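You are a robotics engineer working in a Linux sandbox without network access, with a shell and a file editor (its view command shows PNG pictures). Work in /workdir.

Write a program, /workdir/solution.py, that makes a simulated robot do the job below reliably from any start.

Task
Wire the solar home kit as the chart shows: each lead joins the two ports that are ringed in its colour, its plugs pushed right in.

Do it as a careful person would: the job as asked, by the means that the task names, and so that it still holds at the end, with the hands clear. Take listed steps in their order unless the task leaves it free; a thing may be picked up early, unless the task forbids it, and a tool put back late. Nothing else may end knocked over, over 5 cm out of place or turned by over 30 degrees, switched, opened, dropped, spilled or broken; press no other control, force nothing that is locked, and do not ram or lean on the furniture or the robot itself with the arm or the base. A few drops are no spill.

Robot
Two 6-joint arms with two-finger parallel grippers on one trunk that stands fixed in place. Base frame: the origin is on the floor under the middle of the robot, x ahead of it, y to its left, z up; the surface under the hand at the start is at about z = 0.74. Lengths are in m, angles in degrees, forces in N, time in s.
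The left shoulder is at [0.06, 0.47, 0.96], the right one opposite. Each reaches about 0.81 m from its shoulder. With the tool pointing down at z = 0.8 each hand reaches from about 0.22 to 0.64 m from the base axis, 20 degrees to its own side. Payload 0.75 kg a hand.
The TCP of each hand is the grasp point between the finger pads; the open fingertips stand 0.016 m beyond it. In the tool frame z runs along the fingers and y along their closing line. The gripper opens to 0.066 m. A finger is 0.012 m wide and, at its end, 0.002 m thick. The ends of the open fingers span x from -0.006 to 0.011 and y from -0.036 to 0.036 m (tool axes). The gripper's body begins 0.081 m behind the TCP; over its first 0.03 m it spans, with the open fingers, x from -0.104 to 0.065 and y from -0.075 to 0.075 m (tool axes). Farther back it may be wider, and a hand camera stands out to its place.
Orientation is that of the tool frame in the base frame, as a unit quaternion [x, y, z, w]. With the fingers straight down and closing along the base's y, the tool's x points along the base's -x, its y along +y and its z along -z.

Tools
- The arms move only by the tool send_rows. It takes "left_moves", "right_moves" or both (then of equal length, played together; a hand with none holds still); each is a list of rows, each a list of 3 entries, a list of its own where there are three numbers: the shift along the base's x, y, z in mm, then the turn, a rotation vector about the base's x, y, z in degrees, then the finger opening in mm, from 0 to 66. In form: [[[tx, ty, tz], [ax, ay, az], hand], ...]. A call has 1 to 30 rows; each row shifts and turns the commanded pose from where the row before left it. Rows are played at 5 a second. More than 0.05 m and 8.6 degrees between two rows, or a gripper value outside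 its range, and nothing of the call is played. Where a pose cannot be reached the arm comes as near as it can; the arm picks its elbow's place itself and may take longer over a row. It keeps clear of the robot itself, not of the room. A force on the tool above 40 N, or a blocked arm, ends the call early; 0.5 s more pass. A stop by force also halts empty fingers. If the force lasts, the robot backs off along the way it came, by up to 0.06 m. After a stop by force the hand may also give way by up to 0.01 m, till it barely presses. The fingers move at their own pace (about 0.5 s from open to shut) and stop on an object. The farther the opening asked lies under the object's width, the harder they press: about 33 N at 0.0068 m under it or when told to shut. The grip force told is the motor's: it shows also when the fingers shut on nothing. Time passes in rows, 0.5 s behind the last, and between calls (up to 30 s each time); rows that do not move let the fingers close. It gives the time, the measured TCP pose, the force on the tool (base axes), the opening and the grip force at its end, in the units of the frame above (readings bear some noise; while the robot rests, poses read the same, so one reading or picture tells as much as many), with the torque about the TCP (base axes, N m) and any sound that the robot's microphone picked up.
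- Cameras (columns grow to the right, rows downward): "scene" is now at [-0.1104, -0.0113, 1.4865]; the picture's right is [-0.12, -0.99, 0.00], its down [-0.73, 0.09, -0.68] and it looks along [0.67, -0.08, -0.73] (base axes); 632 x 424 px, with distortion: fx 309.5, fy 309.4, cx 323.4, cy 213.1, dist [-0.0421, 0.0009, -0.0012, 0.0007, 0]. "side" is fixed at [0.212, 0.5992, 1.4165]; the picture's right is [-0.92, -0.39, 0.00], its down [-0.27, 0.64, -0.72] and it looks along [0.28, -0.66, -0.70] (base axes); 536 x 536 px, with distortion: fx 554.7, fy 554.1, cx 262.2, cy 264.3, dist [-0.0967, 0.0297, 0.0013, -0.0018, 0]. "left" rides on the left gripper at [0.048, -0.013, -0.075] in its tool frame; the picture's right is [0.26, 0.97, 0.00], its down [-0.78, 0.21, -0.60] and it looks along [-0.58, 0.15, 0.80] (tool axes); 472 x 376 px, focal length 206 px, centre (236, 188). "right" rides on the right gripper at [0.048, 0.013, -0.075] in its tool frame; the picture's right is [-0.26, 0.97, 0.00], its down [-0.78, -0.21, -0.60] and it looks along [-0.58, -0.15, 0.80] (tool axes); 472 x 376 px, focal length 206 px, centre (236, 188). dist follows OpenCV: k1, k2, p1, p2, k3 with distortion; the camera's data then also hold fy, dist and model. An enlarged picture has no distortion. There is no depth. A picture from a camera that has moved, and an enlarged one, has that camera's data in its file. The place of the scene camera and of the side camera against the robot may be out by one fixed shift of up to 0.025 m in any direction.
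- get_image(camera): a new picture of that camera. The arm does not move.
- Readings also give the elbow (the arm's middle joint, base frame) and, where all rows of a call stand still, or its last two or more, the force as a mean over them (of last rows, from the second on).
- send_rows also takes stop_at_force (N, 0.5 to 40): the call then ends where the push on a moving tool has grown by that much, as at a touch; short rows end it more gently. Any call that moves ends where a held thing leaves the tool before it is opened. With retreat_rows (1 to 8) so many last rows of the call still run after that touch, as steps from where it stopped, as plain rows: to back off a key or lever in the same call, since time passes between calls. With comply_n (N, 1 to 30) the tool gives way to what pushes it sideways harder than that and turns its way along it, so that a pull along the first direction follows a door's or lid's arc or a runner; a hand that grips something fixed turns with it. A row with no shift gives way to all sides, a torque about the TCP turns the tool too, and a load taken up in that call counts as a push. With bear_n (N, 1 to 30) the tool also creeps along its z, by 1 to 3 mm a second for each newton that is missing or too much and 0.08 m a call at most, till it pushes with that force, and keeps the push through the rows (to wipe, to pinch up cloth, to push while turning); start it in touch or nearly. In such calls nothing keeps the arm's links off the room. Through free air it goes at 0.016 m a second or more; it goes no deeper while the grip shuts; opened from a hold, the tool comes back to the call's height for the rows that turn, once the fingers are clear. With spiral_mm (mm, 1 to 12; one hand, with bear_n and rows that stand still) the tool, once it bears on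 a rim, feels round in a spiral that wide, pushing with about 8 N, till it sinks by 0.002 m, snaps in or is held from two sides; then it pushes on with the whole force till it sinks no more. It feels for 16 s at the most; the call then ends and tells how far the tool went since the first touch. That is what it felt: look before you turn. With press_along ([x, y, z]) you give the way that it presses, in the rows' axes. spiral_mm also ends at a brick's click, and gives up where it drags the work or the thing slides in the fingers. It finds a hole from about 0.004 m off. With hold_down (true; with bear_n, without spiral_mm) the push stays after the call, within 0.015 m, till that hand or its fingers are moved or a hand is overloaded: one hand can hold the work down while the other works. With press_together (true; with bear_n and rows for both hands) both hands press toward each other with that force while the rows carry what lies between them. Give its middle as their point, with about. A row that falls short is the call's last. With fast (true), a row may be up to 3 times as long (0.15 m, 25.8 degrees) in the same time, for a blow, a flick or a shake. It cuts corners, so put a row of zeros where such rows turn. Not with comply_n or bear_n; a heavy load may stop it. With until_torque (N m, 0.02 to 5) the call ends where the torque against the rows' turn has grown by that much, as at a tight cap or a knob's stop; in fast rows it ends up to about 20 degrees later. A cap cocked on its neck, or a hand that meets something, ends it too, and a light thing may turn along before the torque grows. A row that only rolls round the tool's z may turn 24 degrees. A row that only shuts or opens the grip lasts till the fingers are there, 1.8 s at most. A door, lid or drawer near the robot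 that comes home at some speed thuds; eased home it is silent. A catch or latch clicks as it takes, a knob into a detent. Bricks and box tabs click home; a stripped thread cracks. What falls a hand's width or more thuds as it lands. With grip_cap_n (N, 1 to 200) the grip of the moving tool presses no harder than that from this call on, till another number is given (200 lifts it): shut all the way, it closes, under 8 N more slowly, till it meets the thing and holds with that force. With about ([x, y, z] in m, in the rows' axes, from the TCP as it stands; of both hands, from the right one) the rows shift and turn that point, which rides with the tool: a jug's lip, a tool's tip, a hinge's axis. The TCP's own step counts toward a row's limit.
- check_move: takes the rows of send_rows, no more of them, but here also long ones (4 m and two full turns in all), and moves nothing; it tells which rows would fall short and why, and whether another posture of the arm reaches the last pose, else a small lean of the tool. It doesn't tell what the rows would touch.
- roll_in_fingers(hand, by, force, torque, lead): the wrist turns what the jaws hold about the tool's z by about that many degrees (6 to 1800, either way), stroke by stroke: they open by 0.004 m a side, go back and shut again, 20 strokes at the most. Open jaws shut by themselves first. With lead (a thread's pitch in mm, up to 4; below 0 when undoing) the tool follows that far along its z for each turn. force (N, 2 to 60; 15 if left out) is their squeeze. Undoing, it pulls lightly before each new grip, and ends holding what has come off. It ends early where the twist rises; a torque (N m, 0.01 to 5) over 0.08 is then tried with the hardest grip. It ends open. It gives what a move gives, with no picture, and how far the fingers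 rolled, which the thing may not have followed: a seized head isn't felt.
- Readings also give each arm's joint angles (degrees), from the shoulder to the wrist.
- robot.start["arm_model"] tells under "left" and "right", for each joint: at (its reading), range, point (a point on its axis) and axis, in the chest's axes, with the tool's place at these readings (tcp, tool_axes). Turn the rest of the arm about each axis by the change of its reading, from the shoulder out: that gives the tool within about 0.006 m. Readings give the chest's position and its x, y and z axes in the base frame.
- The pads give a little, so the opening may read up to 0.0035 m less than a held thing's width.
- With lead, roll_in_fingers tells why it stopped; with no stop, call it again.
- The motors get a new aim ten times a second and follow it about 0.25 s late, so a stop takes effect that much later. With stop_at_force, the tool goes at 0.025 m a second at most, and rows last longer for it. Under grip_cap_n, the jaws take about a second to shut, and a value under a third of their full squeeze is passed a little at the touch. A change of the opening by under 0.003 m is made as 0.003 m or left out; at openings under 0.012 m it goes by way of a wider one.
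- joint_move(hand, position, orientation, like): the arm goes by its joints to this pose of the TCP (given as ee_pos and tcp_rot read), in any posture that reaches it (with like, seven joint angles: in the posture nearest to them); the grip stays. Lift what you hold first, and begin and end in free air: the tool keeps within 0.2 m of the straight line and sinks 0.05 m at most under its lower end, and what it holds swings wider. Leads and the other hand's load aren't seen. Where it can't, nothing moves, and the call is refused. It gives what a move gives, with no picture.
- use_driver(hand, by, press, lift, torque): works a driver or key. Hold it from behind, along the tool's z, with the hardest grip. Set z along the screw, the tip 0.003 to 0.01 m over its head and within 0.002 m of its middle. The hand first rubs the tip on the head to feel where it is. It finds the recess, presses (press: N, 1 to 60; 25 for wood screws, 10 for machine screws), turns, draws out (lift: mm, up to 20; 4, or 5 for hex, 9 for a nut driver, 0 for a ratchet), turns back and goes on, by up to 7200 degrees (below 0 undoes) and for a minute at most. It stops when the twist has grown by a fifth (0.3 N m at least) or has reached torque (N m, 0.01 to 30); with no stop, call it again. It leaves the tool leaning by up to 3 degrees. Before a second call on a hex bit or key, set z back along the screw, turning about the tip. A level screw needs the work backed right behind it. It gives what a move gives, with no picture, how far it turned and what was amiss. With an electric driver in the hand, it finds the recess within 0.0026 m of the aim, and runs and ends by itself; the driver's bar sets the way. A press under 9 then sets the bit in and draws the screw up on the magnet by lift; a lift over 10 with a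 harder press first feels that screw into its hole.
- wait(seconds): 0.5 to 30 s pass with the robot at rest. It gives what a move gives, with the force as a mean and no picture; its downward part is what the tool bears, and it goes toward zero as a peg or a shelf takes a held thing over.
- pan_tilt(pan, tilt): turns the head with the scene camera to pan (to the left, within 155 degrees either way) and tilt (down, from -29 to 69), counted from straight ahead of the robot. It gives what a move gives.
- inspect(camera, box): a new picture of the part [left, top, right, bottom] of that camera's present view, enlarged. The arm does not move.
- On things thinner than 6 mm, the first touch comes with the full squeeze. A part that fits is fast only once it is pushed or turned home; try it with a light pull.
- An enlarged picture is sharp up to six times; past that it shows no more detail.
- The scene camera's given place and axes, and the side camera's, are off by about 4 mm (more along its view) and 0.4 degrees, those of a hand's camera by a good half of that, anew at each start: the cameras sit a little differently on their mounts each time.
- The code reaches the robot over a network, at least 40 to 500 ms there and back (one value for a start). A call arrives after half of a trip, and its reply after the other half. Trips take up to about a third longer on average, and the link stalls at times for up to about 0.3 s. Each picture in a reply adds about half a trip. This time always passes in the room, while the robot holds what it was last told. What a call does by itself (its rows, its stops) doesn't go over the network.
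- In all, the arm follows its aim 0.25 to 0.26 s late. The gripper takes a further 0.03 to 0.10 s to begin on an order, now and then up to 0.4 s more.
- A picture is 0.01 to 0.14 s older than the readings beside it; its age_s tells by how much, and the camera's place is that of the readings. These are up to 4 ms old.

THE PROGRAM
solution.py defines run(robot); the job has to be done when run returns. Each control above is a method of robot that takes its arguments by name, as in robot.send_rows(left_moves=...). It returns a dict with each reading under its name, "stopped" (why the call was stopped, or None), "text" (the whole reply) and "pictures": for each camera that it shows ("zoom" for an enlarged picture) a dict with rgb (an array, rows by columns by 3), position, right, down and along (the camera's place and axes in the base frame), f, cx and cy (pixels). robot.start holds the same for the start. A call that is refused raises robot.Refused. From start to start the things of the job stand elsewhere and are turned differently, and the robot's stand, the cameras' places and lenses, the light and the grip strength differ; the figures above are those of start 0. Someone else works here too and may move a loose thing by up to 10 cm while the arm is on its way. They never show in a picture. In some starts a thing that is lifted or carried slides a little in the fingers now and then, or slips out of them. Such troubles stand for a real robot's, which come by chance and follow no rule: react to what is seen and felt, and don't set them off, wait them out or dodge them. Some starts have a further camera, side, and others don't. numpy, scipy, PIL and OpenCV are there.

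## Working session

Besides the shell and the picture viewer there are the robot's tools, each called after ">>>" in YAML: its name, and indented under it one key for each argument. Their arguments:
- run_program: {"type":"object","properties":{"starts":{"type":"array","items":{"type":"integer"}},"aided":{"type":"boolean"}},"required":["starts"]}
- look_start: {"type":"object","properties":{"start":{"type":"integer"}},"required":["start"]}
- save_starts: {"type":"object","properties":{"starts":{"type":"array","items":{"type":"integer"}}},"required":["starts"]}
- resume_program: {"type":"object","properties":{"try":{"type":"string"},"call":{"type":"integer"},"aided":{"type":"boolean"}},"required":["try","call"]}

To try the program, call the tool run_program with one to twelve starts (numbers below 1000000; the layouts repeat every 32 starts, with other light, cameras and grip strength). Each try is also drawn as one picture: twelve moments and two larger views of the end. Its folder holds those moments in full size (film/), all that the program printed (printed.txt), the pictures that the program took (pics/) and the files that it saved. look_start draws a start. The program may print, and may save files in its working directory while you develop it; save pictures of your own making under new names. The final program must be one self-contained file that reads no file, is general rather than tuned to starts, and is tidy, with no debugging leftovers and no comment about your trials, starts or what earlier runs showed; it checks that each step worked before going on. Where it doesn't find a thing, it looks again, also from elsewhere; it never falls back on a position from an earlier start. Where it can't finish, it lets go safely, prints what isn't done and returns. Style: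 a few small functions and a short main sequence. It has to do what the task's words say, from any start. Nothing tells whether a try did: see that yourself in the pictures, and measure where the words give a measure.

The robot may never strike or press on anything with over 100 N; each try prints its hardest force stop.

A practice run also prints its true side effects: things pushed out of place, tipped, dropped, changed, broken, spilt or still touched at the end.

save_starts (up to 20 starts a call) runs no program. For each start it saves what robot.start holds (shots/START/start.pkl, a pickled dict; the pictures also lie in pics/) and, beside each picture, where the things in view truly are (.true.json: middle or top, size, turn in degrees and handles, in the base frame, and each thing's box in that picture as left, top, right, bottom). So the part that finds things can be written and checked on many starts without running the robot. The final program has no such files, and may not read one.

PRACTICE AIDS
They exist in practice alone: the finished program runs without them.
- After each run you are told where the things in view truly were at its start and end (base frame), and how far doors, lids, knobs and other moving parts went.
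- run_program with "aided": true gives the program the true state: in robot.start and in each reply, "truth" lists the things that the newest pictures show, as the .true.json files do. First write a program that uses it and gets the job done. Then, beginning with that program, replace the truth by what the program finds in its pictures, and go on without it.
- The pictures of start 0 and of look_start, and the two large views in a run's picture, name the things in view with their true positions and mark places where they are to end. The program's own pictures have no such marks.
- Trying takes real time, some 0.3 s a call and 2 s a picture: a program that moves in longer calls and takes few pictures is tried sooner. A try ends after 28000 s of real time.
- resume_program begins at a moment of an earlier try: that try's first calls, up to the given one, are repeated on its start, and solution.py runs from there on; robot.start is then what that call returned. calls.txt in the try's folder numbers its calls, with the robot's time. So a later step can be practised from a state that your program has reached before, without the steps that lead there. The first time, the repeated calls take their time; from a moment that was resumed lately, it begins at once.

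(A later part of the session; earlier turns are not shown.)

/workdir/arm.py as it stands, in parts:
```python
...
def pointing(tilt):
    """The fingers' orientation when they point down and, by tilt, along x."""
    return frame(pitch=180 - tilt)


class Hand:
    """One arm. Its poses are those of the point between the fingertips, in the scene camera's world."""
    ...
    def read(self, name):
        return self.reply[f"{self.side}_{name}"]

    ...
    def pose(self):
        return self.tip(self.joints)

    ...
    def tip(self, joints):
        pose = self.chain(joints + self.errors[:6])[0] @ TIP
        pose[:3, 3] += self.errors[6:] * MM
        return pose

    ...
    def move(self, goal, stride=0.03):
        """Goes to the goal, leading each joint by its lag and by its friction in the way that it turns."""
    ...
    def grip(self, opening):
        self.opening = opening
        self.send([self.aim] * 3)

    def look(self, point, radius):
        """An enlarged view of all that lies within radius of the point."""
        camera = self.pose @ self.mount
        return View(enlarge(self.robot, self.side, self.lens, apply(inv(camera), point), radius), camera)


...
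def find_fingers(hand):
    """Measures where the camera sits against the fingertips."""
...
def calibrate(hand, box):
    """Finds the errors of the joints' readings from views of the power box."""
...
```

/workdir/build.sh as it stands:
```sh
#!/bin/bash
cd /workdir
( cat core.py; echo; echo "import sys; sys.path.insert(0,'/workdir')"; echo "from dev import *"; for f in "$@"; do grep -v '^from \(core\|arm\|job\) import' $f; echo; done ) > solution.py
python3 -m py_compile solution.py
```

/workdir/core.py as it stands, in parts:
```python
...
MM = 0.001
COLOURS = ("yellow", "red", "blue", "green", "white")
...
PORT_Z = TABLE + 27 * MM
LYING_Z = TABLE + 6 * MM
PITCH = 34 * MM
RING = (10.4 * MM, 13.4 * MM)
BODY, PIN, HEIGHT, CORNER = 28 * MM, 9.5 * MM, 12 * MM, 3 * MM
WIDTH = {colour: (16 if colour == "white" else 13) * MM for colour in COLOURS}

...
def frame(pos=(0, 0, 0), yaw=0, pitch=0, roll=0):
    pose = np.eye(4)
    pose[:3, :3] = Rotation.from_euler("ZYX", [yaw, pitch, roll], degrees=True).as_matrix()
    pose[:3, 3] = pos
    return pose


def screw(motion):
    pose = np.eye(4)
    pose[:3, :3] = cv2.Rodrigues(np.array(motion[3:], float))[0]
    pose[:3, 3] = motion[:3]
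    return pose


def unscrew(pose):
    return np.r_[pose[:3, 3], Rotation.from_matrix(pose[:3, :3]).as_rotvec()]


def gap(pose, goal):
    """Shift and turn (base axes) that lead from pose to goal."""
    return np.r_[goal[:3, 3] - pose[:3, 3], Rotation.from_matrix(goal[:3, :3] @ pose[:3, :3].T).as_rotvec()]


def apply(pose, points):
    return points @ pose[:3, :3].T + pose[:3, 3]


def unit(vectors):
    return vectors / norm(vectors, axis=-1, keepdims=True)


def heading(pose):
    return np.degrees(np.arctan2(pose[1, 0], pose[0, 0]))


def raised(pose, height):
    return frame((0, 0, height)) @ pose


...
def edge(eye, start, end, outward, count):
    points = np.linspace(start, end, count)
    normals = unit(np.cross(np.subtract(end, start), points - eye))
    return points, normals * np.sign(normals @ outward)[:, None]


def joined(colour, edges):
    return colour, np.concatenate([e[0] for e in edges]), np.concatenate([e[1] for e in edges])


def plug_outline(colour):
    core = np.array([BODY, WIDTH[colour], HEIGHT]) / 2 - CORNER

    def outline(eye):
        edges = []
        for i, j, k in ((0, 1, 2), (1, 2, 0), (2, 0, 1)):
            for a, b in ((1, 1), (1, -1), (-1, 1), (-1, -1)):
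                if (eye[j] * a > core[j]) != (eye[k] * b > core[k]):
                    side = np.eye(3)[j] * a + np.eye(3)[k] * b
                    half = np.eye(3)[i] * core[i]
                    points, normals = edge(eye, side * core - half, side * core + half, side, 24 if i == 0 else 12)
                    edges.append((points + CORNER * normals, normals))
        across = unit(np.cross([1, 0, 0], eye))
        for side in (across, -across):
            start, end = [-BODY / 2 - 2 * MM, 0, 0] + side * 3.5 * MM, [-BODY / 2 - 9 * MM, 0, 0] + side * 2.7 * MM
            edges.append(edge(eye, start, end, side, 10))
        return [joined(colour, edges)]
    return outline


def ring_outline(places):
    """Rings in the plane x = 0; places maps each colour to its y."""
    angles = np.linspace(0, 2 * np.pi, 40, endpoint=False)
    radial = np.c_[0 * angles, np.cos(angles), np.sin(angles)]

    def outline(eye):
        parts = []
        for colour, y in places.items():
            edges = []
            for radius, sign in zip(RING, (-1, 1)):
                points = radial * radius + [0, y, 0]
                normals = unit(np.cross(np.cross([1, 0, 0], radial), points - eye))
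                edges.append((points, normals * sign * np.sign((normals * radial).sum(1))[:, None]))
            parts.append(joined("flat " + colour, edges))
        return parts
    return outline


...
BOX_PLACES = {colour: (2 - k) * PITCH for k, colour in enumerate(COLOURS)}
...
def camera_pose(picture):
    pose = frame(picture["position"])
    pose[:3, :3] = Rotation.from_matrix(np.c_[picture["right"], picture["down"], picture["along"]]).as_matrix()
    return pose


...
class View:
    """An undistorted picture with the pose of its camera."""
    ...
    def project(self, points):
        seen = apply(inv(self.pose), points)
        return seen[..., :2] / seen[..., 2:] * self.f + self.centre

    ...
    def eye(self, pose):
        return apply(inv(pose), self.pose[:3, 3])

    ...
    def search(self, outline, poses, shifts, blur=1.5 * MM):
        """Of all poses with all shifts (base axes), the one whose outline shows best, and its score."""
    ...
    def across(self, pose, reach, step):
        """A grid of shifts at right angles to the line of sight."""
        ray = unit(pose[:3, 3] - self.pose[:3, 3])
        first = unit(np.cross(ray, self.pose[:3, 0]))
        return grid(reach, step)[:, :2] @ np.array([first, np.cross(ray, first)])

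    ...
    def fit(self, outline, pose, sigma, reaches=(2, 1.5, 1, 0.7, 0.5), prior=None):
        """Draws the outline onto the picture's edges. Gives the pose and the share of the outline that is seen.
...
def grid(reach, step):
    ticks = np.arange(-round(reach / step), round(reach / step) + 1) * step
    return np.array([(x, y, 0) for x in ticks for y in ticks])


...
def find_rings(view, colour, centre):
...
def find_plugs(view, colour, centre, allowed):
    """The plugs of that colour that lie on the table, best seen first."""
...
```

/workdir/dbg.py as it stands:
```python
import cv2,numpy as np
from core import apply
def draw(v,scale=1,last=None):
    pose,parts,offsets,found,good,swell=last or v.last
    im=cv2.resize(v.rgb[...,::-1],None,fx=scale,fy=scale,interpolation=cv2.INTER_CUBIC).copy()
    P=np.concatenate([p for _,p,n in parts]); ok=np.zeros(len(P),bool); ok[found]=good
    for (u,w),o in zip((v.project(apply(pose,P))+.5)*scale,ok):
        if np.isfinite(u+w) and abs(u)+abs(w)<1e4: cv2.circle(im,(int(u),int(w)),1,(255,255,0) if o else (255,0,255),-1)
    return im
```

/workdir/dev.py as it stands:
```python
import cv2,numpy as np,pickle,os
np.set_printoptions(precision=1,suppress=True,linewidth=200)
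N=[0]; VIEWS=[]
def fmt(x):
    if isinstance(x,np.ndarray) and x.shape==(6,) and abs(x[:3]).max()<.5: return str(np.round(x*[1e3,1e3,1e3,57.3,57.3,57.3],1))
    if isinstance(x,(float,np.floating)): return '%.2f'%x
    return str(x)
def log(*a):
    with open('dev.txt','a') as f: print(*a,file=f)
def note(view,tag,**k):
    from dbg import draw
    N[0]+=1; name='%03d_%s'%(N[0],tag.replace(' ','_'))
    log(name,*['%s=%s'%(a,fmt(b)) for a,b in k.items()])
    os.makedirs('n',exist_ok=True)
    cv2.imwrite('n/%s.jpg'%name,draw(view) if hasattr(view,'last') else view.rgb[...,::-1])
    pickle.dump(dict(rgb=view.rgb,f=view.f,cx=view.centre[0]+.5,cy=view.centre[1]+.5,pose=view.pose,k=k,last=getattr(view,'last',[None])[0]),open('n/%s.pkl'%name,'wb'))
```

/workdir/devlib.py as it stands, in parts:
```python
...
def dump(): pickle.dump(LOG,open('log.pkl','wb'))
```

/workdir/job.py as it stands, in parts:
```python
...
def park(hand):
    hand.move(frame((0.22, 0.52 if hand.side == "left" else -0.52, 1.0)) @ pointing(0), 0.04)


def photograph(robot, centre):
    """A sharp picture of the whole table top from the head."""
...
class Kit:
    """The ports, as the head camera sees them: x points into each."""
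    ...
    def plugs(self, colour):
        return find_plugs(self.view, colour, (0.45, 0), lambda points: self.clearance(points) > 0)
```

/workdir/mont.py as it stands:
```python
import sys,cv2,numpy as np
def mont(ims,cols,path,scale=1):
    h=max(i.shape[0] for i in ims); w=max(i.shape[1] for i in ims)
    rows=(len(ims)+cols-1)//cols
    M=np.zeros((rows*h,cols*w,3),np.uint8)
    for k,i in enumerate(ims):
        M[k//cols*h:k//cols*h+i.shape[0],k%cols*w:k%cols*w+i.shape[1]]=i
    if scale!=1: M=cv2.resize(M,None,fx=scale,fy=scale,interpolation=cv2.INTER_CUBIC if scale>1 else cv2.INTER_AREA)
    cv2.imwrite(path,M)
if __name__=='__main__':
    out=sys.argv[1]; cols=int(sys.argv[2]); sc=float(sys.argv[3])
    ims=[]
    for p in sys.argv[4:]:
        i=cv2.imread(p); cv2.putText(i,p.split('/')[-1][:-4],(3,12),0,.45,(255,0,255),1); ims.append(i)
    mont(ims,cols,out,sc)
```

```bash
cd /workdir && cat > t4.py <<'E'
from arm import *
import pickle,types
np.set_printoptions(precision=1,suppress=True,linewidth=200)
for s in (0,13,14):
  st,box,D=pickle.load(open(f'runs/011_start{s}/cal.pkl','rb'))
  for side in ('left','right'):
    h=Hand(types.SimpleNamespace(start=st),side); S=[d for d in D if d[0]==side]
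    def f(x):
        h.errors=x[:9]; o=[]
        for d in S:
            seen=d[3].copy(); seen[:3,3]=h.mount[:3,3]+(seen[:3,3]-h.mount[:3,3])*(1+x[9]/100)
            o.append(gap(h.tip(d[1]),box@inv(seen))*np.repeat([1e3,170],3))
        return np.r_[np.ravel(o),x*.1]
    r=least_squares(f,np.zeros(10)); e=r.fun[:-10].reshape(-1,6)/[1,1,1,3,3,3]
    print(s,side,np.round(np.sqrt((e**2).mean(0)),2).tolist(),r.x,34*(1+r.x[9]/100))
E
python3 t4.py
sed -i 's/^PITCH = 34/PITCH = 33/; s/^RING = .*/RING = (10.1 * MM, 13 * MM)/' core.py
cat > t5.py <<'E'
from core import *
import pickle,time
np.set_printoptions(precision=1,suppress=True,linewidth=190)
D=pickle.load(open('mosaics.pkl','rb'))
for s,d in D.items():
    v=View(d['pic'],camera_pose(d['pic'])); P0=v.pose.copy()
    R={c:find_rings(v,c,(.45,0)) for c in ('red','blue')}
    b=min(R['blue'],key=lambda p:min(norm(gap(p,r)[:3]) for r in R['red']))
    box,seen=v.fit(ring_outline(BOX_PLACES),b,(30,30,30,.4,.4,10),(3,3,2,1.5,1,.7,.5)); box0=box
    v.pose=raised(v.pose,PORT_Z-box[2,3]); box=raised(box,PORT_Z-box[2,3]); px=[];X=[]
    for c in COLOURS:
        P=find_plugs(v,c,(.45,0),lambda p:p[...,0]<box[0,3]-.02)[:2]
        T=[x for x in d['truth'] if x['name']==c+' plug']
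        for sc,p in P:
            t_=min(T,key=lambda x:norm(np.array(x['centre'])[:2]-p[:2,3]))
            if sc>1.55 and t_['centre'][2]<.7465: px.append(v.project(p[:3,3])); X.append((t_['centre'],p[:3,0]))
    def f(x):
        v.pose=P0@screw(np.r_[x[:3]*MM,np.radians(x[3:6])])
        return np.r_[np.ravel([v.project(np.array(a)+b*0*x[6]*MM)-q for (a,b),q in zip(X,px)]),x[3:6]*2,x[6]*.01]
    r=least_squares(f,np.zeros(7)); f(r.x)
    print(s,len(X),'cam shift',(v.pose[:3,3]-P0[:3,3])*1e3,r.x[3:],'rms %.2f'%r.fun[:-4].std(),'box',(v.pose@inv(P0)@box0)[:3,3]*1e3,'lift %.1f'%((PORT_Z-box0[2,3])*1e3))
E
python3 t5.py
```

```text
0 left [0.57, 1.21, 0.99, 0.26, 0.15, 0.11] [ 1.4  0.4 -0.1 -4.4 -0.9 -1.4 11.2 -5.7 -5.9 -4. ] 32.64484804855833
0 right [0.57, 0.79, 0.48, 0.11, 0.1, 0.13] [  0.5  -0.1  -0.3  -1.8  -1.6   1.5   4.5  -0.7 -10.9  -4.4] 32.51475963536917
13 left [0.58, 1.09, 0.64, 0.25, 0.2, 0.18] [-0.6 -0.6  0.5  1.8 -1.2 -0.3  7.1  6.1 -8.3 -3.9] 32.65991755712828
13 right [0.63, 0.96, 0.86, 0.14, 0.14, 0.14] [ -0.9  -0.5   0.3   3.    2.6   3.4  21.3   4.1 -10.2  -4.1] 32.612367346328405
14 left [0.86, 1.16, 1.27, 0.24, 0.15, 0.17] [-0.2 -0.1  0.5 -0.5  1.1 -0.4 13.1 -5.5 -9.  -4.5] 32.46783076460223
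14 right [0.88, 0.67, 0.44, 0.29, 0.12, 0.15] [-0.4 -0.7  1.1  1.8  0.5 -0.3 17.  -4.  -7.3 -4. ] 32.64841131987228
0 10 cam shift [  5.1   0.4 -17.6] [ 0.1 -0.2 -0.1  0. ] rms 0.43 box [502.5  17.5 771. ] lift -20.6
11 10 cam shift [ 11.7  -4.9 -14.5] [ 0.1 -0.   0.2  0. ] rms 0.37 box [502.6 118.  770.2] lift -16.8
13 10 cam shift [ 8.8  0.8 -8. ] [0.1 0.2 0.2 0. ] rms 0.31 box [552.8 117.8 770.1] lift -10.4
14 10 cam shift [  8.9   1.4 -13.9] [0.  0.1 0.1 0. ] rms 0.45 box [452.6 -82.4 770.5] lift -17.4
18 10 cam shift [  5.5   9.9 -20. ] [0.1 0.1 0.2 0. ] rms 0.39 box [502.5 -82.7 770.5] lift -22.5
21 10 cam shift [ -7.6  -1.7 -13.3] [-0.   0.2 -0.   0. ] rms 0.52 box [552.3 -82.5 771. ] lift -17.4
24 10 cam shift [  0.4   3.1 -11. ] [-0.1  0.3  0.1  0. ] rms 0.50 box [452.9 -82.5 770.9] lift -15.4
25 10 cam shift [-4.5  6.3 -7.7] [-0.1 -0.1  0.3  0. ] rms 0.35 box [502.4 -32.8 770.8] lift -12.6
26 8 cam shift [ -4.9  14.  -20.3] [-0.2  0.2  0.1  0. ] rms 0.45 box [502.5  17.6 771.1] lift -27.0
3 10 cam shift [ 4.5  2.1 -9.3] [-0.   0.1 -0.2  0. ] rms 0.43 box [552.6 -82.5 770.9] lift -13.3
```

```bash
cd /workdir && cat > t6.py <<'E'
from core import *
import pickle,glob
from mont import mont
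ims=[]
for f in ('runs/011_start0/n/002_box.pkl','runs/011_start0/n/004_box.pkl','runs/011_start0/n/003_box.pkl'):
    d=pickle.load(open(f,'rb')); v=View(d,d['pose'])
    box,seen=v.fit(ring_outline(BOX_PLACES),d['last'],(30,30,30,10,10,10),(3,3,2,2,1.5,1,.7)); print(seen,v.last[-1]*1e3,np.nanmean(v.last[2].reshape(5,2,40),axis=(0,2))*1e3)
    y,z=np.meshgrid(np.arange(110,-110,-.15),np.arange(40,-42,-.15))
    px=v.project(apply(box,np.stack([0*y,y,z],-1)*MM)).astype(np.float32)
    im=cv2.remap(v.rgb[...,::-1],px[...,0],px[...,1],cv2.INTER_CUBIC)
    for zz in range(-40,40,5):
        r=int((40-zz)/.15); cv2.line(im,(700,r),(730,r),(255,0,255),1); cv2.putText(im,str(zz),(735,r+4),0,.4,(255,0,255),1)
    ims.append(im)
mont(ims,1,'v/a.png',.8)
E
python3 t6.py
```

```text
1.0 0.1593014859976309 [0.00782491 0.00628537]
1.0 0.2004434119573053 [0.02281732 0.00895971]
1.0 0.1631267997145532 [0.007913   0.00712177]
```

View /workdir/v/a.png

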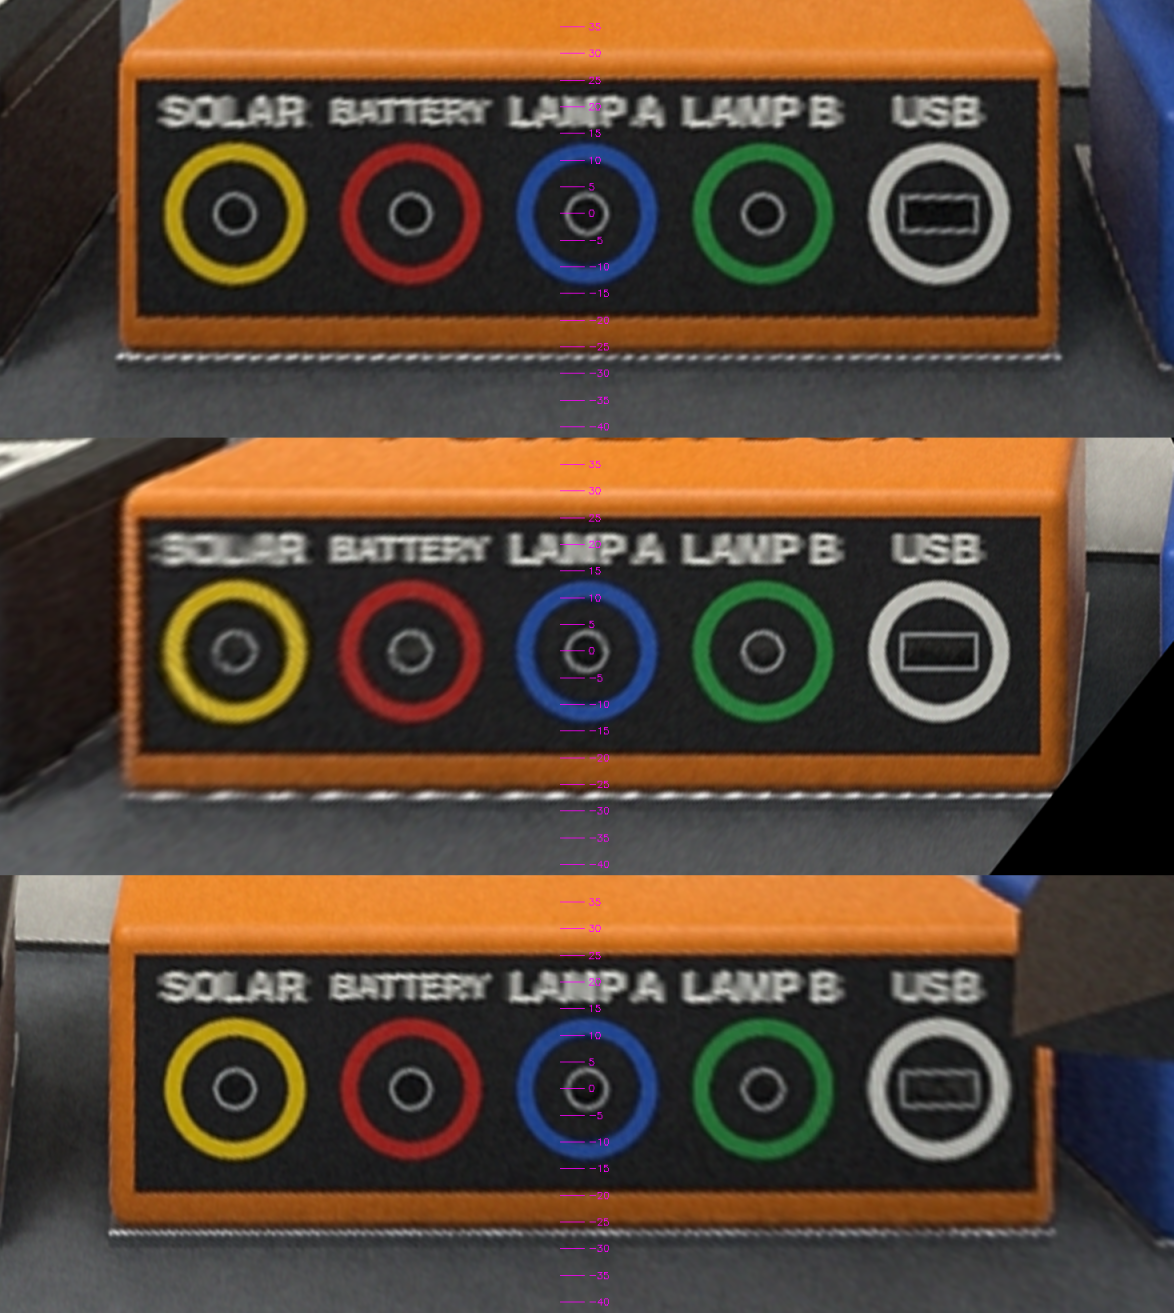

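```bash
cd /workdir && sed -i 's/^PORT_Z = .*/PORT_Z = TABLE + 30.7 * MM/; s/^RING = .*/RING = (10 * MM, 13.1 * MM)/' core.py
cat >> job.py <<'E'


# ---------------------------------------------------------------- plugs

def level(pose):
    return frame(pose[:3, 3], heading(pose))


def sight_plug(hand, colour, guess, reach):
    """The pose of a lying plug, as the hand's camera sees it, or None."""
    view, outline = hand.look(guess[:3, 3], reach + 0.03), plug_outline(colour)
    turned = [guess @ frame(yaw=yaw) for yaw in range(-16, 17, 4)]
    found, score = view.search(outline, turned, grid(reach, 1.2 * MM))
    found, seen = view.fit(outline, found, (10, 10, 2, 2, 3, 10))
    note(view, "plug", score=score, seen=seen, at=unscrew(inv(guess) @ found))
    return found if seen > 0.4 else None


def sight_held(hand, colour, held, reach):
    guess, outline = hand.pose @ held, plug_outline(colour)
    view = hand.look(apply(guess, np.array([0.015, 0, 0])), 0.036)
    found, score = view.search(outline, [guess], grid(reach, 0.7 * MM)[:, [0, 2, 1]] @ guess[:3, :3].T, MM)
    found, seen = view.fit(outline, found, (3, 0.5, 1, 0.5, 3, 1), prior=guess)
    note(view, "held", score=score, seen=seen, at=unscrew(inv(guess) @ found))
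    return inv(hand.pose) @ found, view


def sight_port(hand, colour, guess, reach, view=None):
    view, outline = view or hand.look(guess[:3, 3], reach + 0.025), ring_outline({colour: 0})
    found, score = view.search(outline, [guess], view.across(guess, reach, MM))
    found, seen = view.fit(outline, found, (5, 5, 5, 0.01, 0.3, 0.5), prior=guess)
    note(view, "port", score=score, seen=seen, at=unscrew(inv(guess) @ found))
    return found
E
cat > exp.py <<'E'
def st(h,tag):
    log(tag,'t',h.reply['time_s'],'F',h.read('contact_force'),'op',h.read('opening'),h.read('grasp_force'),'stop',h.reply['stopped'])
def run(robot):
    hands=[Hand(robot,s) for s in ('left','right')]
    for h in hands: park(h)
    kit=Kit(robot); h=hands[0]; c='red'
    h.move(frame((.36,.2,.86))@pointing(-10))
    find_fingers(h); h.grip(66); calibrate(h,kit.box)
    plug=max([p for s,p in kit.plugs(c)[:2]],key=lambda p:p[1,3])
    grasp=frame((-1*MM,0,-3*MM))@pointing(20); h.opening=30
    for back,reach in ((.05,.015),(.018,.006)):
        goal=level(plug)@grasp@frame((0,0,-back)); h.move(goal); log('err',fmt(gap(goal,h.pose)))
        plug=sight_plug(h,c,plug,reach)
    goal=level(plug)@grasp; h.move(goal); log('err',fmt(gap(goal,h.pose))); st(h,'down')
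    plug=sight_plug(h,c,plug,.003)
    h.grip(0); st(h,'shut'); log('err',fmt(gap(goal,h.pose)))
    held=inv(h.pose)@plug; held[1,3]=0
    held,_=sight_held(h,c,held,.004)
    h.move(raised(h.pose,.05)); st(h,'up')
    held,_=sight_held(h,c,held,.004)
    port=kit.ports[c][1]; reach=BODY/2+PIN
    h.move(port@frame((-reach-.04,0,.03))@inv(held))
    for g in (25,15,9,5,2):
        goal=port@frame((-reach-g*MM,0,0)); h.move(goal@inv(held))
        held,view=sight_held(h,c,held,.002)
        port=sight_port(h,c,port,.008,view)
        log('gap',g,fmt(unscrew(inv(port@frame((-reach,0,0)))@h.pose@held))); st(h,'')
    pickle.dump((h.errors,h.mount,h.lag,h.drift,h.aim,held,port),open('state.pkl','wb'))
    for g in (-1,-4,-7,-10,-13,-16,-19):
        lag=h.lag; h.move(port@frame((-reach-g*MM,0,0))@inv(held)); st(h,'push %d'%g); log(h.reply['text'][-200:])
        log(fmt(unscrew(inv(port@frame((-reach,0,0)))@h.pose@held)),h.lag-lag)
        hh,view=sight_held(h,c,held,.002); pp=sight_port(h,c,port,.003,view); log('   vis',fmt(unscrew(inv(pp@frame((-reach,0,0)))@h.pose@hh)))
        if abs(np.array(h.read('contact_force'))).max()>32: break
    h.grip(26); st(h,'open'); h.move(h.pose@frame((0,0,-.03))); sight_plug(h,c,port@frame((-BODY/2,0,0)),.004)
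    park(h); note(photograph(robot,(.42,0)),'end')
E
./build.sh arm.py job.py exp.py
```

```text
(no output)
```

>>> run_program:
  starts: [0]

```text
start 0: the program crashed; ended at 60 s after 56 calls; force stops 1, the hardest at 40 N; side effects: hk red lead a is still touched; picture: runs/012_start0/film.png
truly, at the start (base frame, m): yellow test lead middle [0.37, 0.114, 0.743]; yellow plug middle [0.358, 0.284, 0.746], turned 4.0 degrees; yellow plug middle [0.382, -0.056, 0.746], turned -176.0 degrees; red test lead middle [0.289, 0.067, 0.743]; red plug middle [0.287, 0.237, 0.746], turned 0.0 degrees; red plug middle [0.289, -0.104, 0.746], turned -180.0 degrees; blue test lead middle [0.396, 0.022, 0.743]; blue plug middle [0.404, 0.193, 0.746], turned -3.0 degrees; blue plug middle [0.387, -0.148, 0.746], turned 177.0 degrees; green test lead middle [0.347, -0.092, 0.743]; green plug middle [0.346, 0.079, 0.746], turned 0.0 degrees; green plug middle [0.347, -0.263, 0.746], turned -180.0 degrees; white test lead middle [0.451, 0.032, 0.743]; white plug middle [0.45, 0.202, 0.746], turned 0.0 degrees; white plug middle [0.451, -0.139, 0.746], turned -180.0 degrees; wiring chart middle [0.667, -0.051, 0.904], turned -94.0 degrees
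truly, at the end (base frame, m): yellow test lead middle [0.37, 0.114, 0.743]; yellow plug middle [0.358, 0.284, 0.746], turned 4.0 degrees; yellow plug middle [0.382, -0.056, 0.746], turned -176.0 degrees; red test lead middle [0.353, 0.074, 0.747]; red plug middle [0.475, 0.17, 0.764], turned -82.0 degrees; red plug middle [0.293, -0.08, 0.746], turned 170.0 degrees; blue test lead middle [0.396, 0.022, 0.743]; blue plug middle [0.404, 0.193, 0.746], turned -3.0 degrees; blue plug middle [0.387, -0.148, 0.746], turned 177.0 degrees; green test lead middle [0.347, -0.092, 0.743]; green plug middle [0.348, 0.079, 0.746], turned -2.0 degrees; green plug middle [0.347, -0.263, 0.746], turned -180.0 degrees; white test lead middle [0.451, 0.032, 0.743]; white plug middle [0.45, 0.202, 0.746], turned 0.0 degrees; white plug middle [0.451, -0.139, 0.746], turned -180.0 degrees; lantern cell middle [0.302, -0.58, 0.756], turned -90.0 degrees
truly, parts that move: white flat box right front ear turns from 90 (shut) to 0 (open) degrees: -0 at the start, -0 to -0 on the way, -0 at the end
Traceback (most recent call last):
  File "solution.py", line 588, in run
    lag=h.lag; h.move(port@frame((-reach-g*MM,0,0))@inv(held)); st(h,'push %d'%g); log(h.reply['text'][-200:])
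               ~~~~~~^^^^^^^^^^^^^^^^^^^^^^^^^^^^^^^^^^^^^^^^^
  File "solution.py", line 410, in move
    raise Trouble(f"the {self.side} hand was stopped")
<run_path>.Trouble: the left hand was stopped
```

```bash
cd /workdir && cut -c1-220 runs/012_start0/dev.txt | grep -v '^\(right\|left\|chest\|head\)'; python3 mont.py v/a.png 5 .8 $(ls runs/012_start0/n/*.jpg | grep -v 'box\|fingers' | head -20)
```

```text
001_fingers seen=0.92 at=[-0.7  3.2  1.2 -0.1 -0.   0.1]
002_box seen=1.00 at=[  1.3  20.3 -10.   -2.2   3.7   4.7]
003_box seen=1.00 at=[ 0.9 -1.1 -0.5  0.1  0.2 -0. ]
004_box seen=1.00 at=[-0.7  2.8 -0.3  0.   0.2  0.1]
005_box seen=1.00 at=[ 0.5 -0.1 -1.5  0.2  0.2  0.1]
006_box seen=1.00 at=[-0.4  0.7 -0.9 -0.   0.3  0. ]
errors [ 1.7  0.2  0.2 -4.6 -0.8 -1.  -6.5 -5.8 -1.4] [[0.2, 0.3, -0.7, 0.3, -0.1, 0.2], [0.3, 1.1, -0.1, 0.0, -0.4, 0.3], [0.2, -1.2, -0.7, -0.0, -0.4, -0.2], [-0.6, 0.3, 1.0, -0.3, -0.3, -0.1], [-0.2, -0.5, 0.2, 0.1, -
err [ 0.6 -3.   2.8  0.8 -0.2 -0.4]
007_plug score=0.93 seen=0.80 at=[ 1.2  0.2  0.1 -0.5  0.8  0.3]
err [ 0.5  2.4 -0.1  0.1  0.1  0.1]
008_plug score=0.93 seen=0.82 at=[ 0.2  0.5 -0.3  0.5  0.1  0.2]
err [-1.5  0.5  1.3  0.1  0.1  0.1]
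down t 41.6 F [0.3, -1.3, 2.2] op 0.0299 0.1 stop None
009_plug score=0.93 seen=0.81 at=[ 0.1  0.5 -0.3  0.3 -0.1  0. ]
shut t 43.1 F [1.0, -1.5, 7.4] op 0.0119 33.1 stop None
err [-0.6  0.6  1.3  0.2 -0.2  0.2]
010_held score=0.87 seen=0.59 at=[ 0.5 -0.2 -0.2  0.1 -0.5  0.2]
up t 44.5 F [-1.1, -0.2, -4.5] op 0.0119 32.8 stop None
011_held score=0.82 seen=0.66 at=[ 0.1  0.   0.   0.   0.6 -0.2]
012_held score=0.78 seen=0.60 at=[ 0.  -0.1  0.1  0.1 -2.8  0.4]
013_port score=0.62 seen=0.59 at=[ 0.5  0.2 -0.8 -0.   0.  -0. ]
gap 25 [-25.4  -0.5  -0.1   0.   -3.    0.4]
 t 48.5 F [-4.1, 3.6, 3.0] op 0.0117 33.2 stop None
014_held score=0.80 seen=0.65 at=[-0.1 -0.   0.1  0.1 -1.4  0.2]
015_port score=0.55 seen=0.56 at=[-0.   0.1 -0.3  0.   0.  -0. ]
gap 15 [-16.2  -0.6   0.4  -0.3  -1.4   0.2]
 t 49.9 F [-4.9, 3.8, 0.9] op 0.0117 32.9 stop None
016_held score=0.77 seen=0.55 at=[-0.1  0.  -0.   0.  -0.8  0.3]
017_port score=0.57 seen=0.53 at=[-0.5 -0.4 -0.4  0.   0.  -0. ]
gap 9 [-9.1  0.3 -0.6  0.2 -0.9  0.1]
 t 51.0 F [-4.9, 4.6, 0.8] op 0.0117 33.0 stop None
018_held score=0.84 seen=0.58 at=[-0.1  0.   0.   0.  -0.5  0.1]
019_port score=0.61 seen=0.49 at=[ 0.4  0.2  0.1 -0.   0.   0. ]
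gap 5 [-6.3 -1.1  1.1 -0.2 -0.4 -0. ]
 t 52.1 F [-5.4, 4.8, 1.6] op 0.0117 32.9 stop None
020_held score=0.85 seen=0.59 at=[-0.   0.   0.   0.   0.2  0.1]
021_port score=0.47 seen=0.42 at=[ 0.7  0.1 -0.6  0.   0.   0. ]
gap 2 [-2.   0.5  0.1  0.2  0.1  0.3]
 t 53.2 F [-4.7, 3.4, 0.8] op 0.0117 32.8 stop None
push -1 t 54.3 F [-8.3, 4.9, 6.4] op 0.0117 33.0 stop None
eft joints allow a turn about the tool's z of: [230.0, -110.0]
[-1.5 -0.4  0.4 -0.   0.3  0.2] [-0.2  0.2 -0.2 -0.3 -0.2 -0.2]
022_held score=0.86 seen=0.57 at=[ 0.   0.   0.2  0.  -1.5  0.1]
023_port score=0.50 seen=0.45 at=[0.1 0.1 0.1 0.  0.  0. ]
   vis [-1.5 -0.5  0.5  0.  -1.3  0.4]
push -4 t 55.4 F [-13.6, 7.8, 6.8] op 0.0117 32.6 stop None
s allow a turn about the tool's z of: [230.0, -110.0]
[-1.3 -0.7 -1.5  0.2  0.5  0.2] [-0.5  0.1 -0.4 -0.2 -0.3 -0.4]
024_held score=0.86 seen=0.55 at=[ 0.1  0.   0.5  0.1 -3.6  0.6]
025_port score=0.53 seen=0.46 at=[-0.2  0.1  0.1  0.   0.   0. ]
   vis [-1.  -0.7 -1.   0.3 -3.1  0.7]
push -7 t 56.5 F [-18.9, 9.9, 6.5] op 0.0119 33.0 stop None
s allow a turn about the tool's z of: [230.0, -110.0]
[-0.4 -0.9 -4.7  0.6  0.9 -0.2] [-0.6 -0.3 -0.3 -0.4 -0.5 -0.1]
026_held score=0.82 seen=0.62 at=[ 0.3  0.1  1.1  0.  -5.8  0.9]
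027_port score=0.56 seen=0.42 at=[-0.6  0.1 -0.1  0.   0.   0. ]
   vis [ 0.5 -0.9 -3.4  0.6 -5.   0.6]
push -10 t 57.6 F [-25.8, 11.3, 4.9] op 0.0119 33.4 stop None
s allow a turn about the tool's z of: [230.0, -110.0]
[ 1.8 -0.5 -4.6  0.7  0.8 -0.3] [-0.7 -0.2 -0.5 -0.2 -0.4 -0.2]
028_held score=0.79 seen=0.54 at=[ 0.5  0.1  1.2  0.  -5.2  0.8]
029_port score=0.52 seen=0.41 at=[-0.3  0.2  0.2  0.   0.   0. ]
   vis [ 2.7 -0.6 -3.6  0.7 -4.4  0.5]
push -13 t 58.7 F [-31.7, 13.1, 3.5] op 0.0121 33.3 stop None
s allow a turn about the tool's z of: [230.0, -120.0]
[ 2.8 -1.5 -5.7  0.8  1.1 -0.5] [-0.9 -0.3 -0.5 -0.5 -0.5  0.1]
030_held score=0.73 seen=0.42 at=[ 2.   0.6  0.5 -0.1 -2.5  1.8]
031_port score=0.51 seen=0.41 at=[-0.1 -0.5  0.  -0.   0.   0. ]
   vis [ 5.  -0.3 -5.2  0.7 -1.4  1.2]
```

View /workdir/v/a.png

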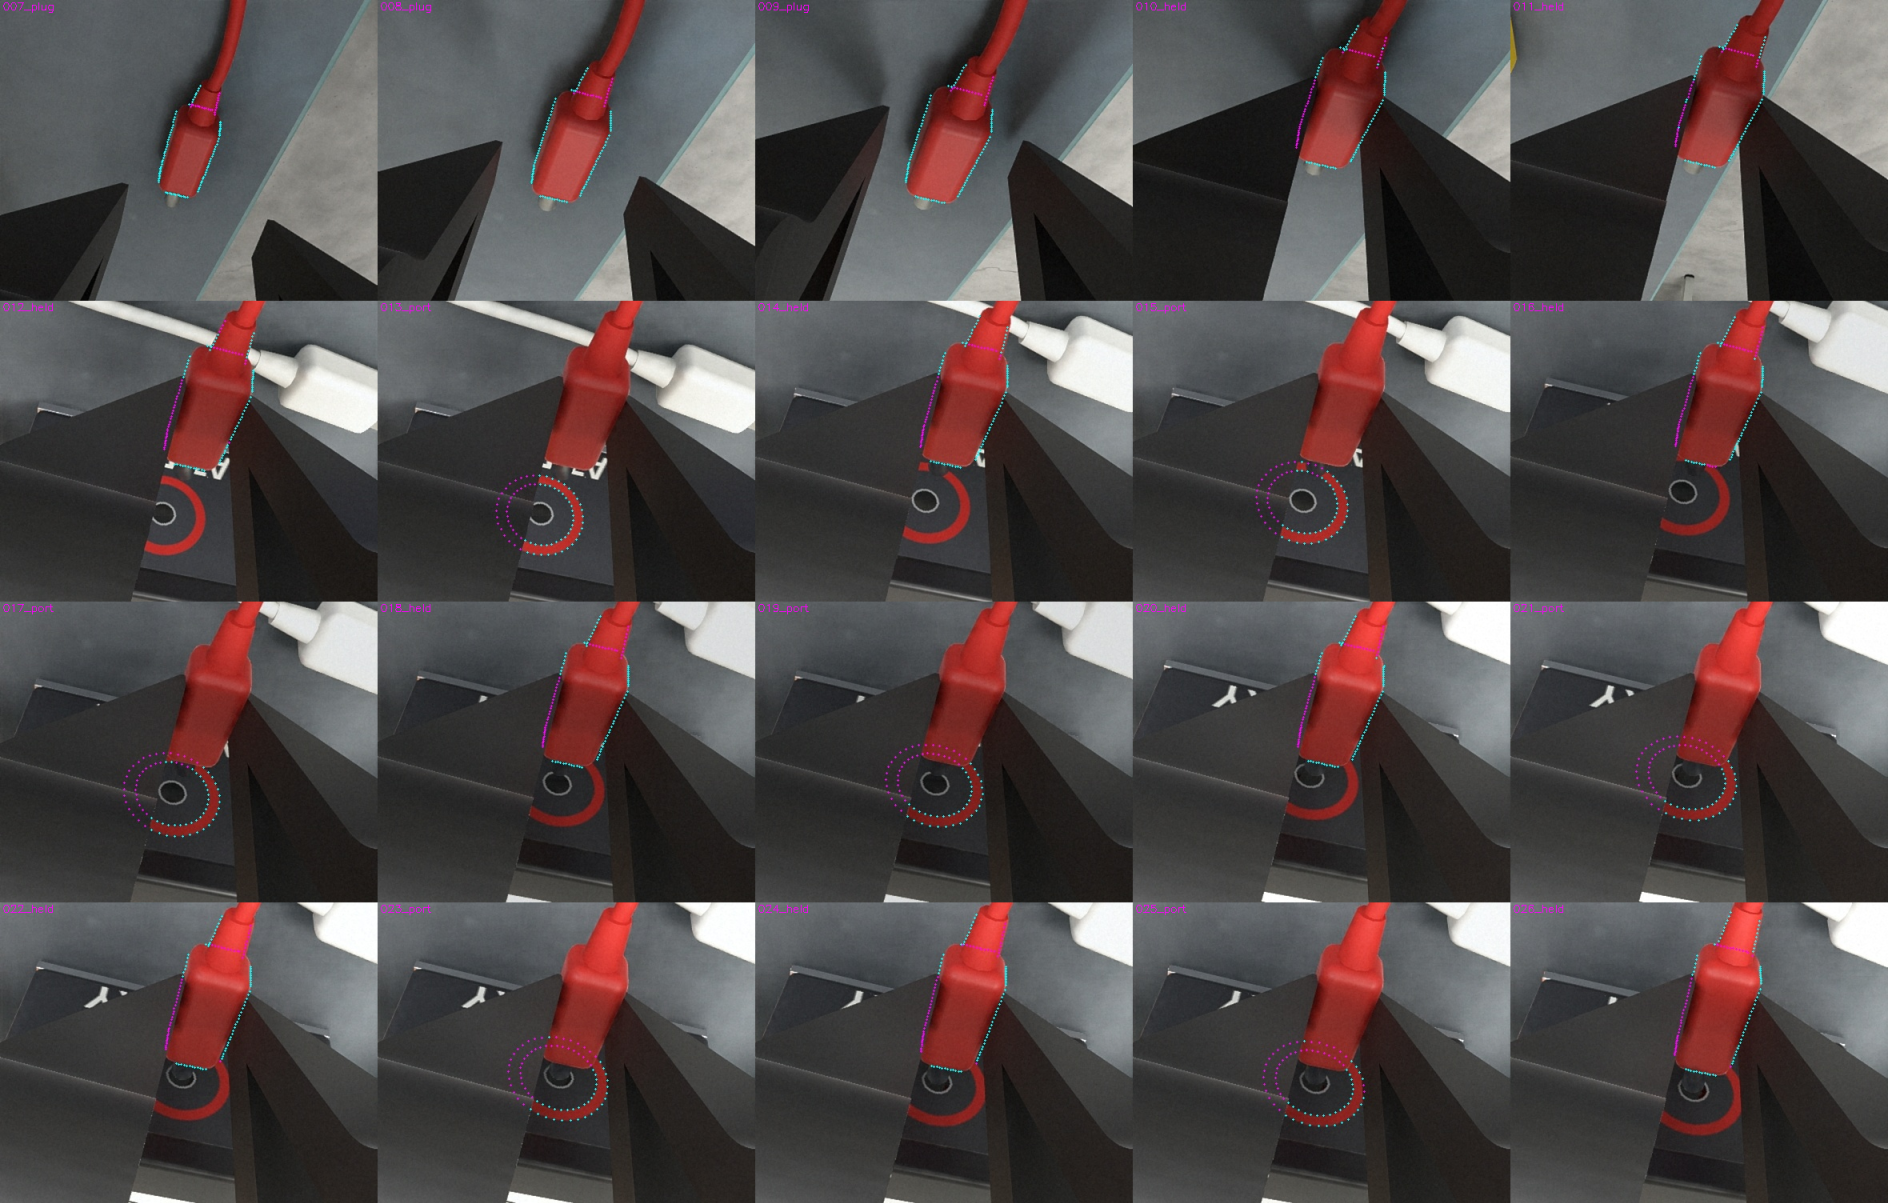

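```bash
cd /workdir && cat > crop.py <<'E'
import sys,pickle,cv2,numpy as np
from mont import mont
out,cols,sc=sys.argv[1],int(sys.argv[2]),float(sys.argv[3]); x0,y0,x1,y1=map(int,sys.argv[4].split(',')); ims=[]
for f in sys.argv[5:]:
    d=pickle.load(open(f,'rb')); im=(255*(d['rgb'][y0:y1,x0:x1,::-1]/255)**.6).astype(np.uint8)
    im=cv2.resize(im,None,fx=sc,fy=sc,interpolation=cv2.INTER_CUBIC); cv2.putText(im,f.split('/')[-1][:-4],(3,12),0,.45,(255,0,255),1); ims.append(im)
mont(ims,cols,out)
E
python3 crop.py v/a.png 4 3 160,140,310,290 runs/012_start0/n/0{11,16,18,20,22,24,28,30}_held.pkl; tail -4 runs/012_start0/calls.txt | cut -c1-250; grep -n "" runs/012_start0/calls.txt | sed -n '36,48p' | cut -c1-100
```

```text
53 57.7 s inspect
54 58.7 s send_rows
55 58.8 s inspect
56 60.0 s send_rows
36:36 48.5 s send_rows
37:37 48.6 s inspect
38:38 49.9 s send_rows
39:39 49.9 s inspect
40:40 51.0 s send_rows
41:41 51.0 s inspect
42:42 52.1 s send_rows
43:43 52.1 s inspect
44:44 53.2 s send_rows
45:45 53.2 s inspect
46:46 54.3 s send_rows
47:47 54.4 s inspect
48:48 55.4 s send_rows
```

View /workdir/v/a.png

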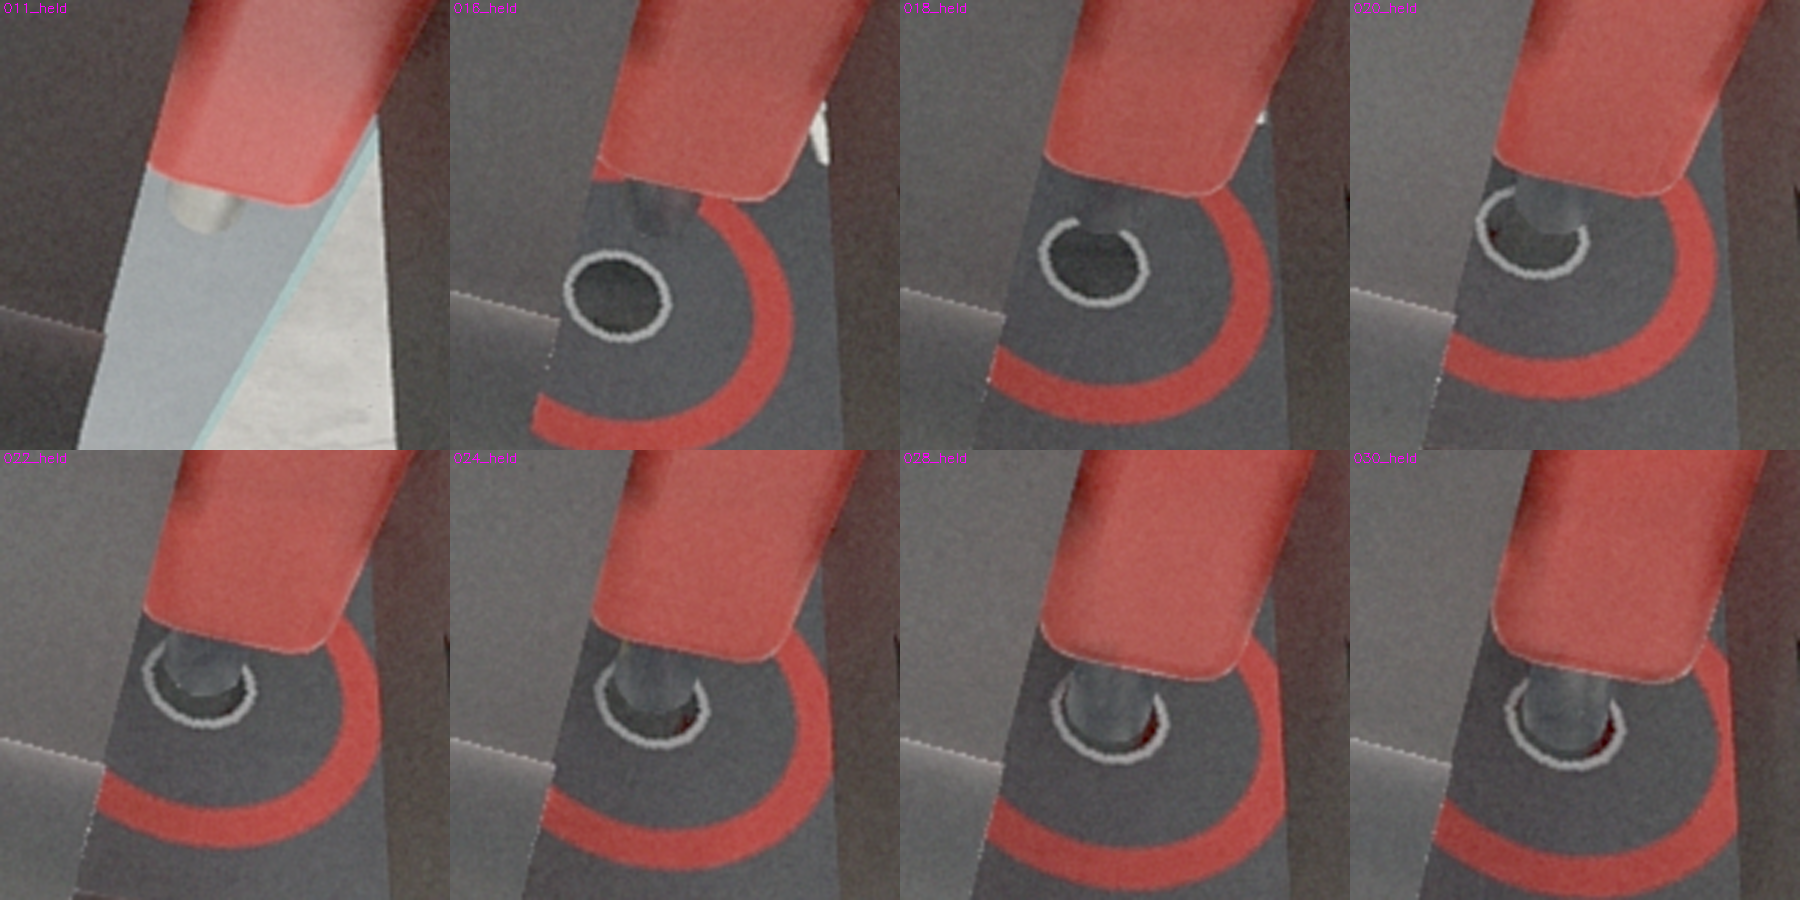

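```bash
cd /workdir && python3 - <<'E'
s=open('core.py').read()
a=s.index('def plug_outline'); b=s.index('def ring_outline')
s=s[:a]+'''def plug_outline(colour):
    """The rounded body, less what its strain relief hides, and the strain relief."""
    core = np.array([BODY, WIDTH[colour], HEIGHT]) / 2 - CORNER

    def outline(eye):
        edges = []
        for i, j, k in ((0, 1, 2), (1, 2, 0), (2, 0, 1)):
            for a, b in ((1, 1), (1, -1), (-1, 1), (-1, -1)):
                if (eye[j] * a > core[j]) != (eye[k] * b > core[k]):
                    side = np.eye(3)[j] * a + np.eye(3)[k] * b
                    half = np.eye(3)[i] * core[i]
                    points, normals = edge(eye, side * core - half, side * core + half, side, 24 if i == 0 else 12)
                    edges.append((points + CORNER * normals, normals))
        first = unit(np.cross([1, 0, 0], eye))
        normals = np.c_[np.cos(ROUND), np.sin(ROUND)] @ [first, np.cross(unit(eye), first)]
        rays = unit(np.sign(normals) * core - eye)
        normals = unit(normals - rays * (rays * normals).sum(1, keepdims=True))
        edges.append((np.sign(normals) * core + CORNER * normals, normals))
        _, points, normals = joined(colour, edges)
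        hidden = (normals[:, 0] < -0.4) & (abs(points @ first) < RELIEF[0] + 0.5 * MM)
        edges = [(points[~hidden], normals[~hidden])]
        for side in (first, -first):
            start, end = [[-BODY / 2 - back * MM, 0, 0] + side * np.interp(back, (0, 10), RELIEF) for back in (5, 9)]
            edges.append(edge(eye, start, end, side, 6))
        return [joined(colour, edges)]
    return outline


'''+s[b:]
s=s.replace('''WIDTH = {''','''RELIEF = (4.2 * MM, 2.7 * MM)
ROUND = np.linspace(0, 2 * np.pi, 40, endpoint=False) + 0.05
WIDTH = {''')
s=s.replace('''    angles = np.linspace(0, 2 * np.pi, 40, endpoint=False)
    radial = np.c_[0 * angles, np.cos(angles), np.sin(angles)]''','''    radial = np.c_[0 * ROUND, np.cos(ROUND), np.sin(ROUND)]''')
open('core.py','w').write(s)
E
cat > t7.py <<'E'
from core import *
from dbg import draw
from mont import mont
import pickle
np.set_printoptions(precision=2,suppress=True,linewidth=190)
ims=[]
for n in ('008_plug','009_plug','011_held','016_held'):
    d=pickle.load(open(f'runs/012_start0/n/{n}.pkl','rb')); v=View(d,d['pose']); p0=frame(d['last'][:3,3],heading(d['last']))
    p,seen=v.fit(plug_outline('red'),p0,(10,10,2,.3,.3,10) if 'plug' in n else (3,.5,1,.5,5,1),(2,1.5,1,.7,.5,.5))
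    print(n,seen,p[:3,3]*1e3,Rotation.from_matrix(p[:3,:3]).as_euler('ZYX',degrees=True),v.last[-1]*1e3,unscrew(inv(v.pose)@p)*[1e3,1e3,1e3,57.3,57.3,57.3])
    u,w=(v.project(p[:3,3])*3).astype(int); ims.append(draw(v,3)[max(0,w-400):w+300,u-230:u+230])
mont(ims,4,'v/a.png')
E
python3 t7.py
```

```text
008_plug 1.0 [280.43 236.04 744.81] [90.38  0.04 -0.03] 0.007055477874494332 [   4.89  -23.58  117.26  -78.89 -106.9   -52.4 ]
009_plug 1.0 [279.96 236.06 744.67] [90.34  0.03 -0.03] 0.004942006181223 [   2.5   -13.42  104.55  -78.67 -107.12  -52.49]
011_held 0.7480916030534351 [282.1  233.12 797.09] [91.03  1.85  0.06] -0.00913817101320357 [   3.23  -13.04  104.59  -77.7  -105.87  -52.22]
016_held 0.6692307692307692 [457.56 164.1  768.49] [ 7.83 -0.22  0.06] -0.006625973197376216 [   3.16  -12.9   104.11  -81.64 -108.28  -49.36]
```

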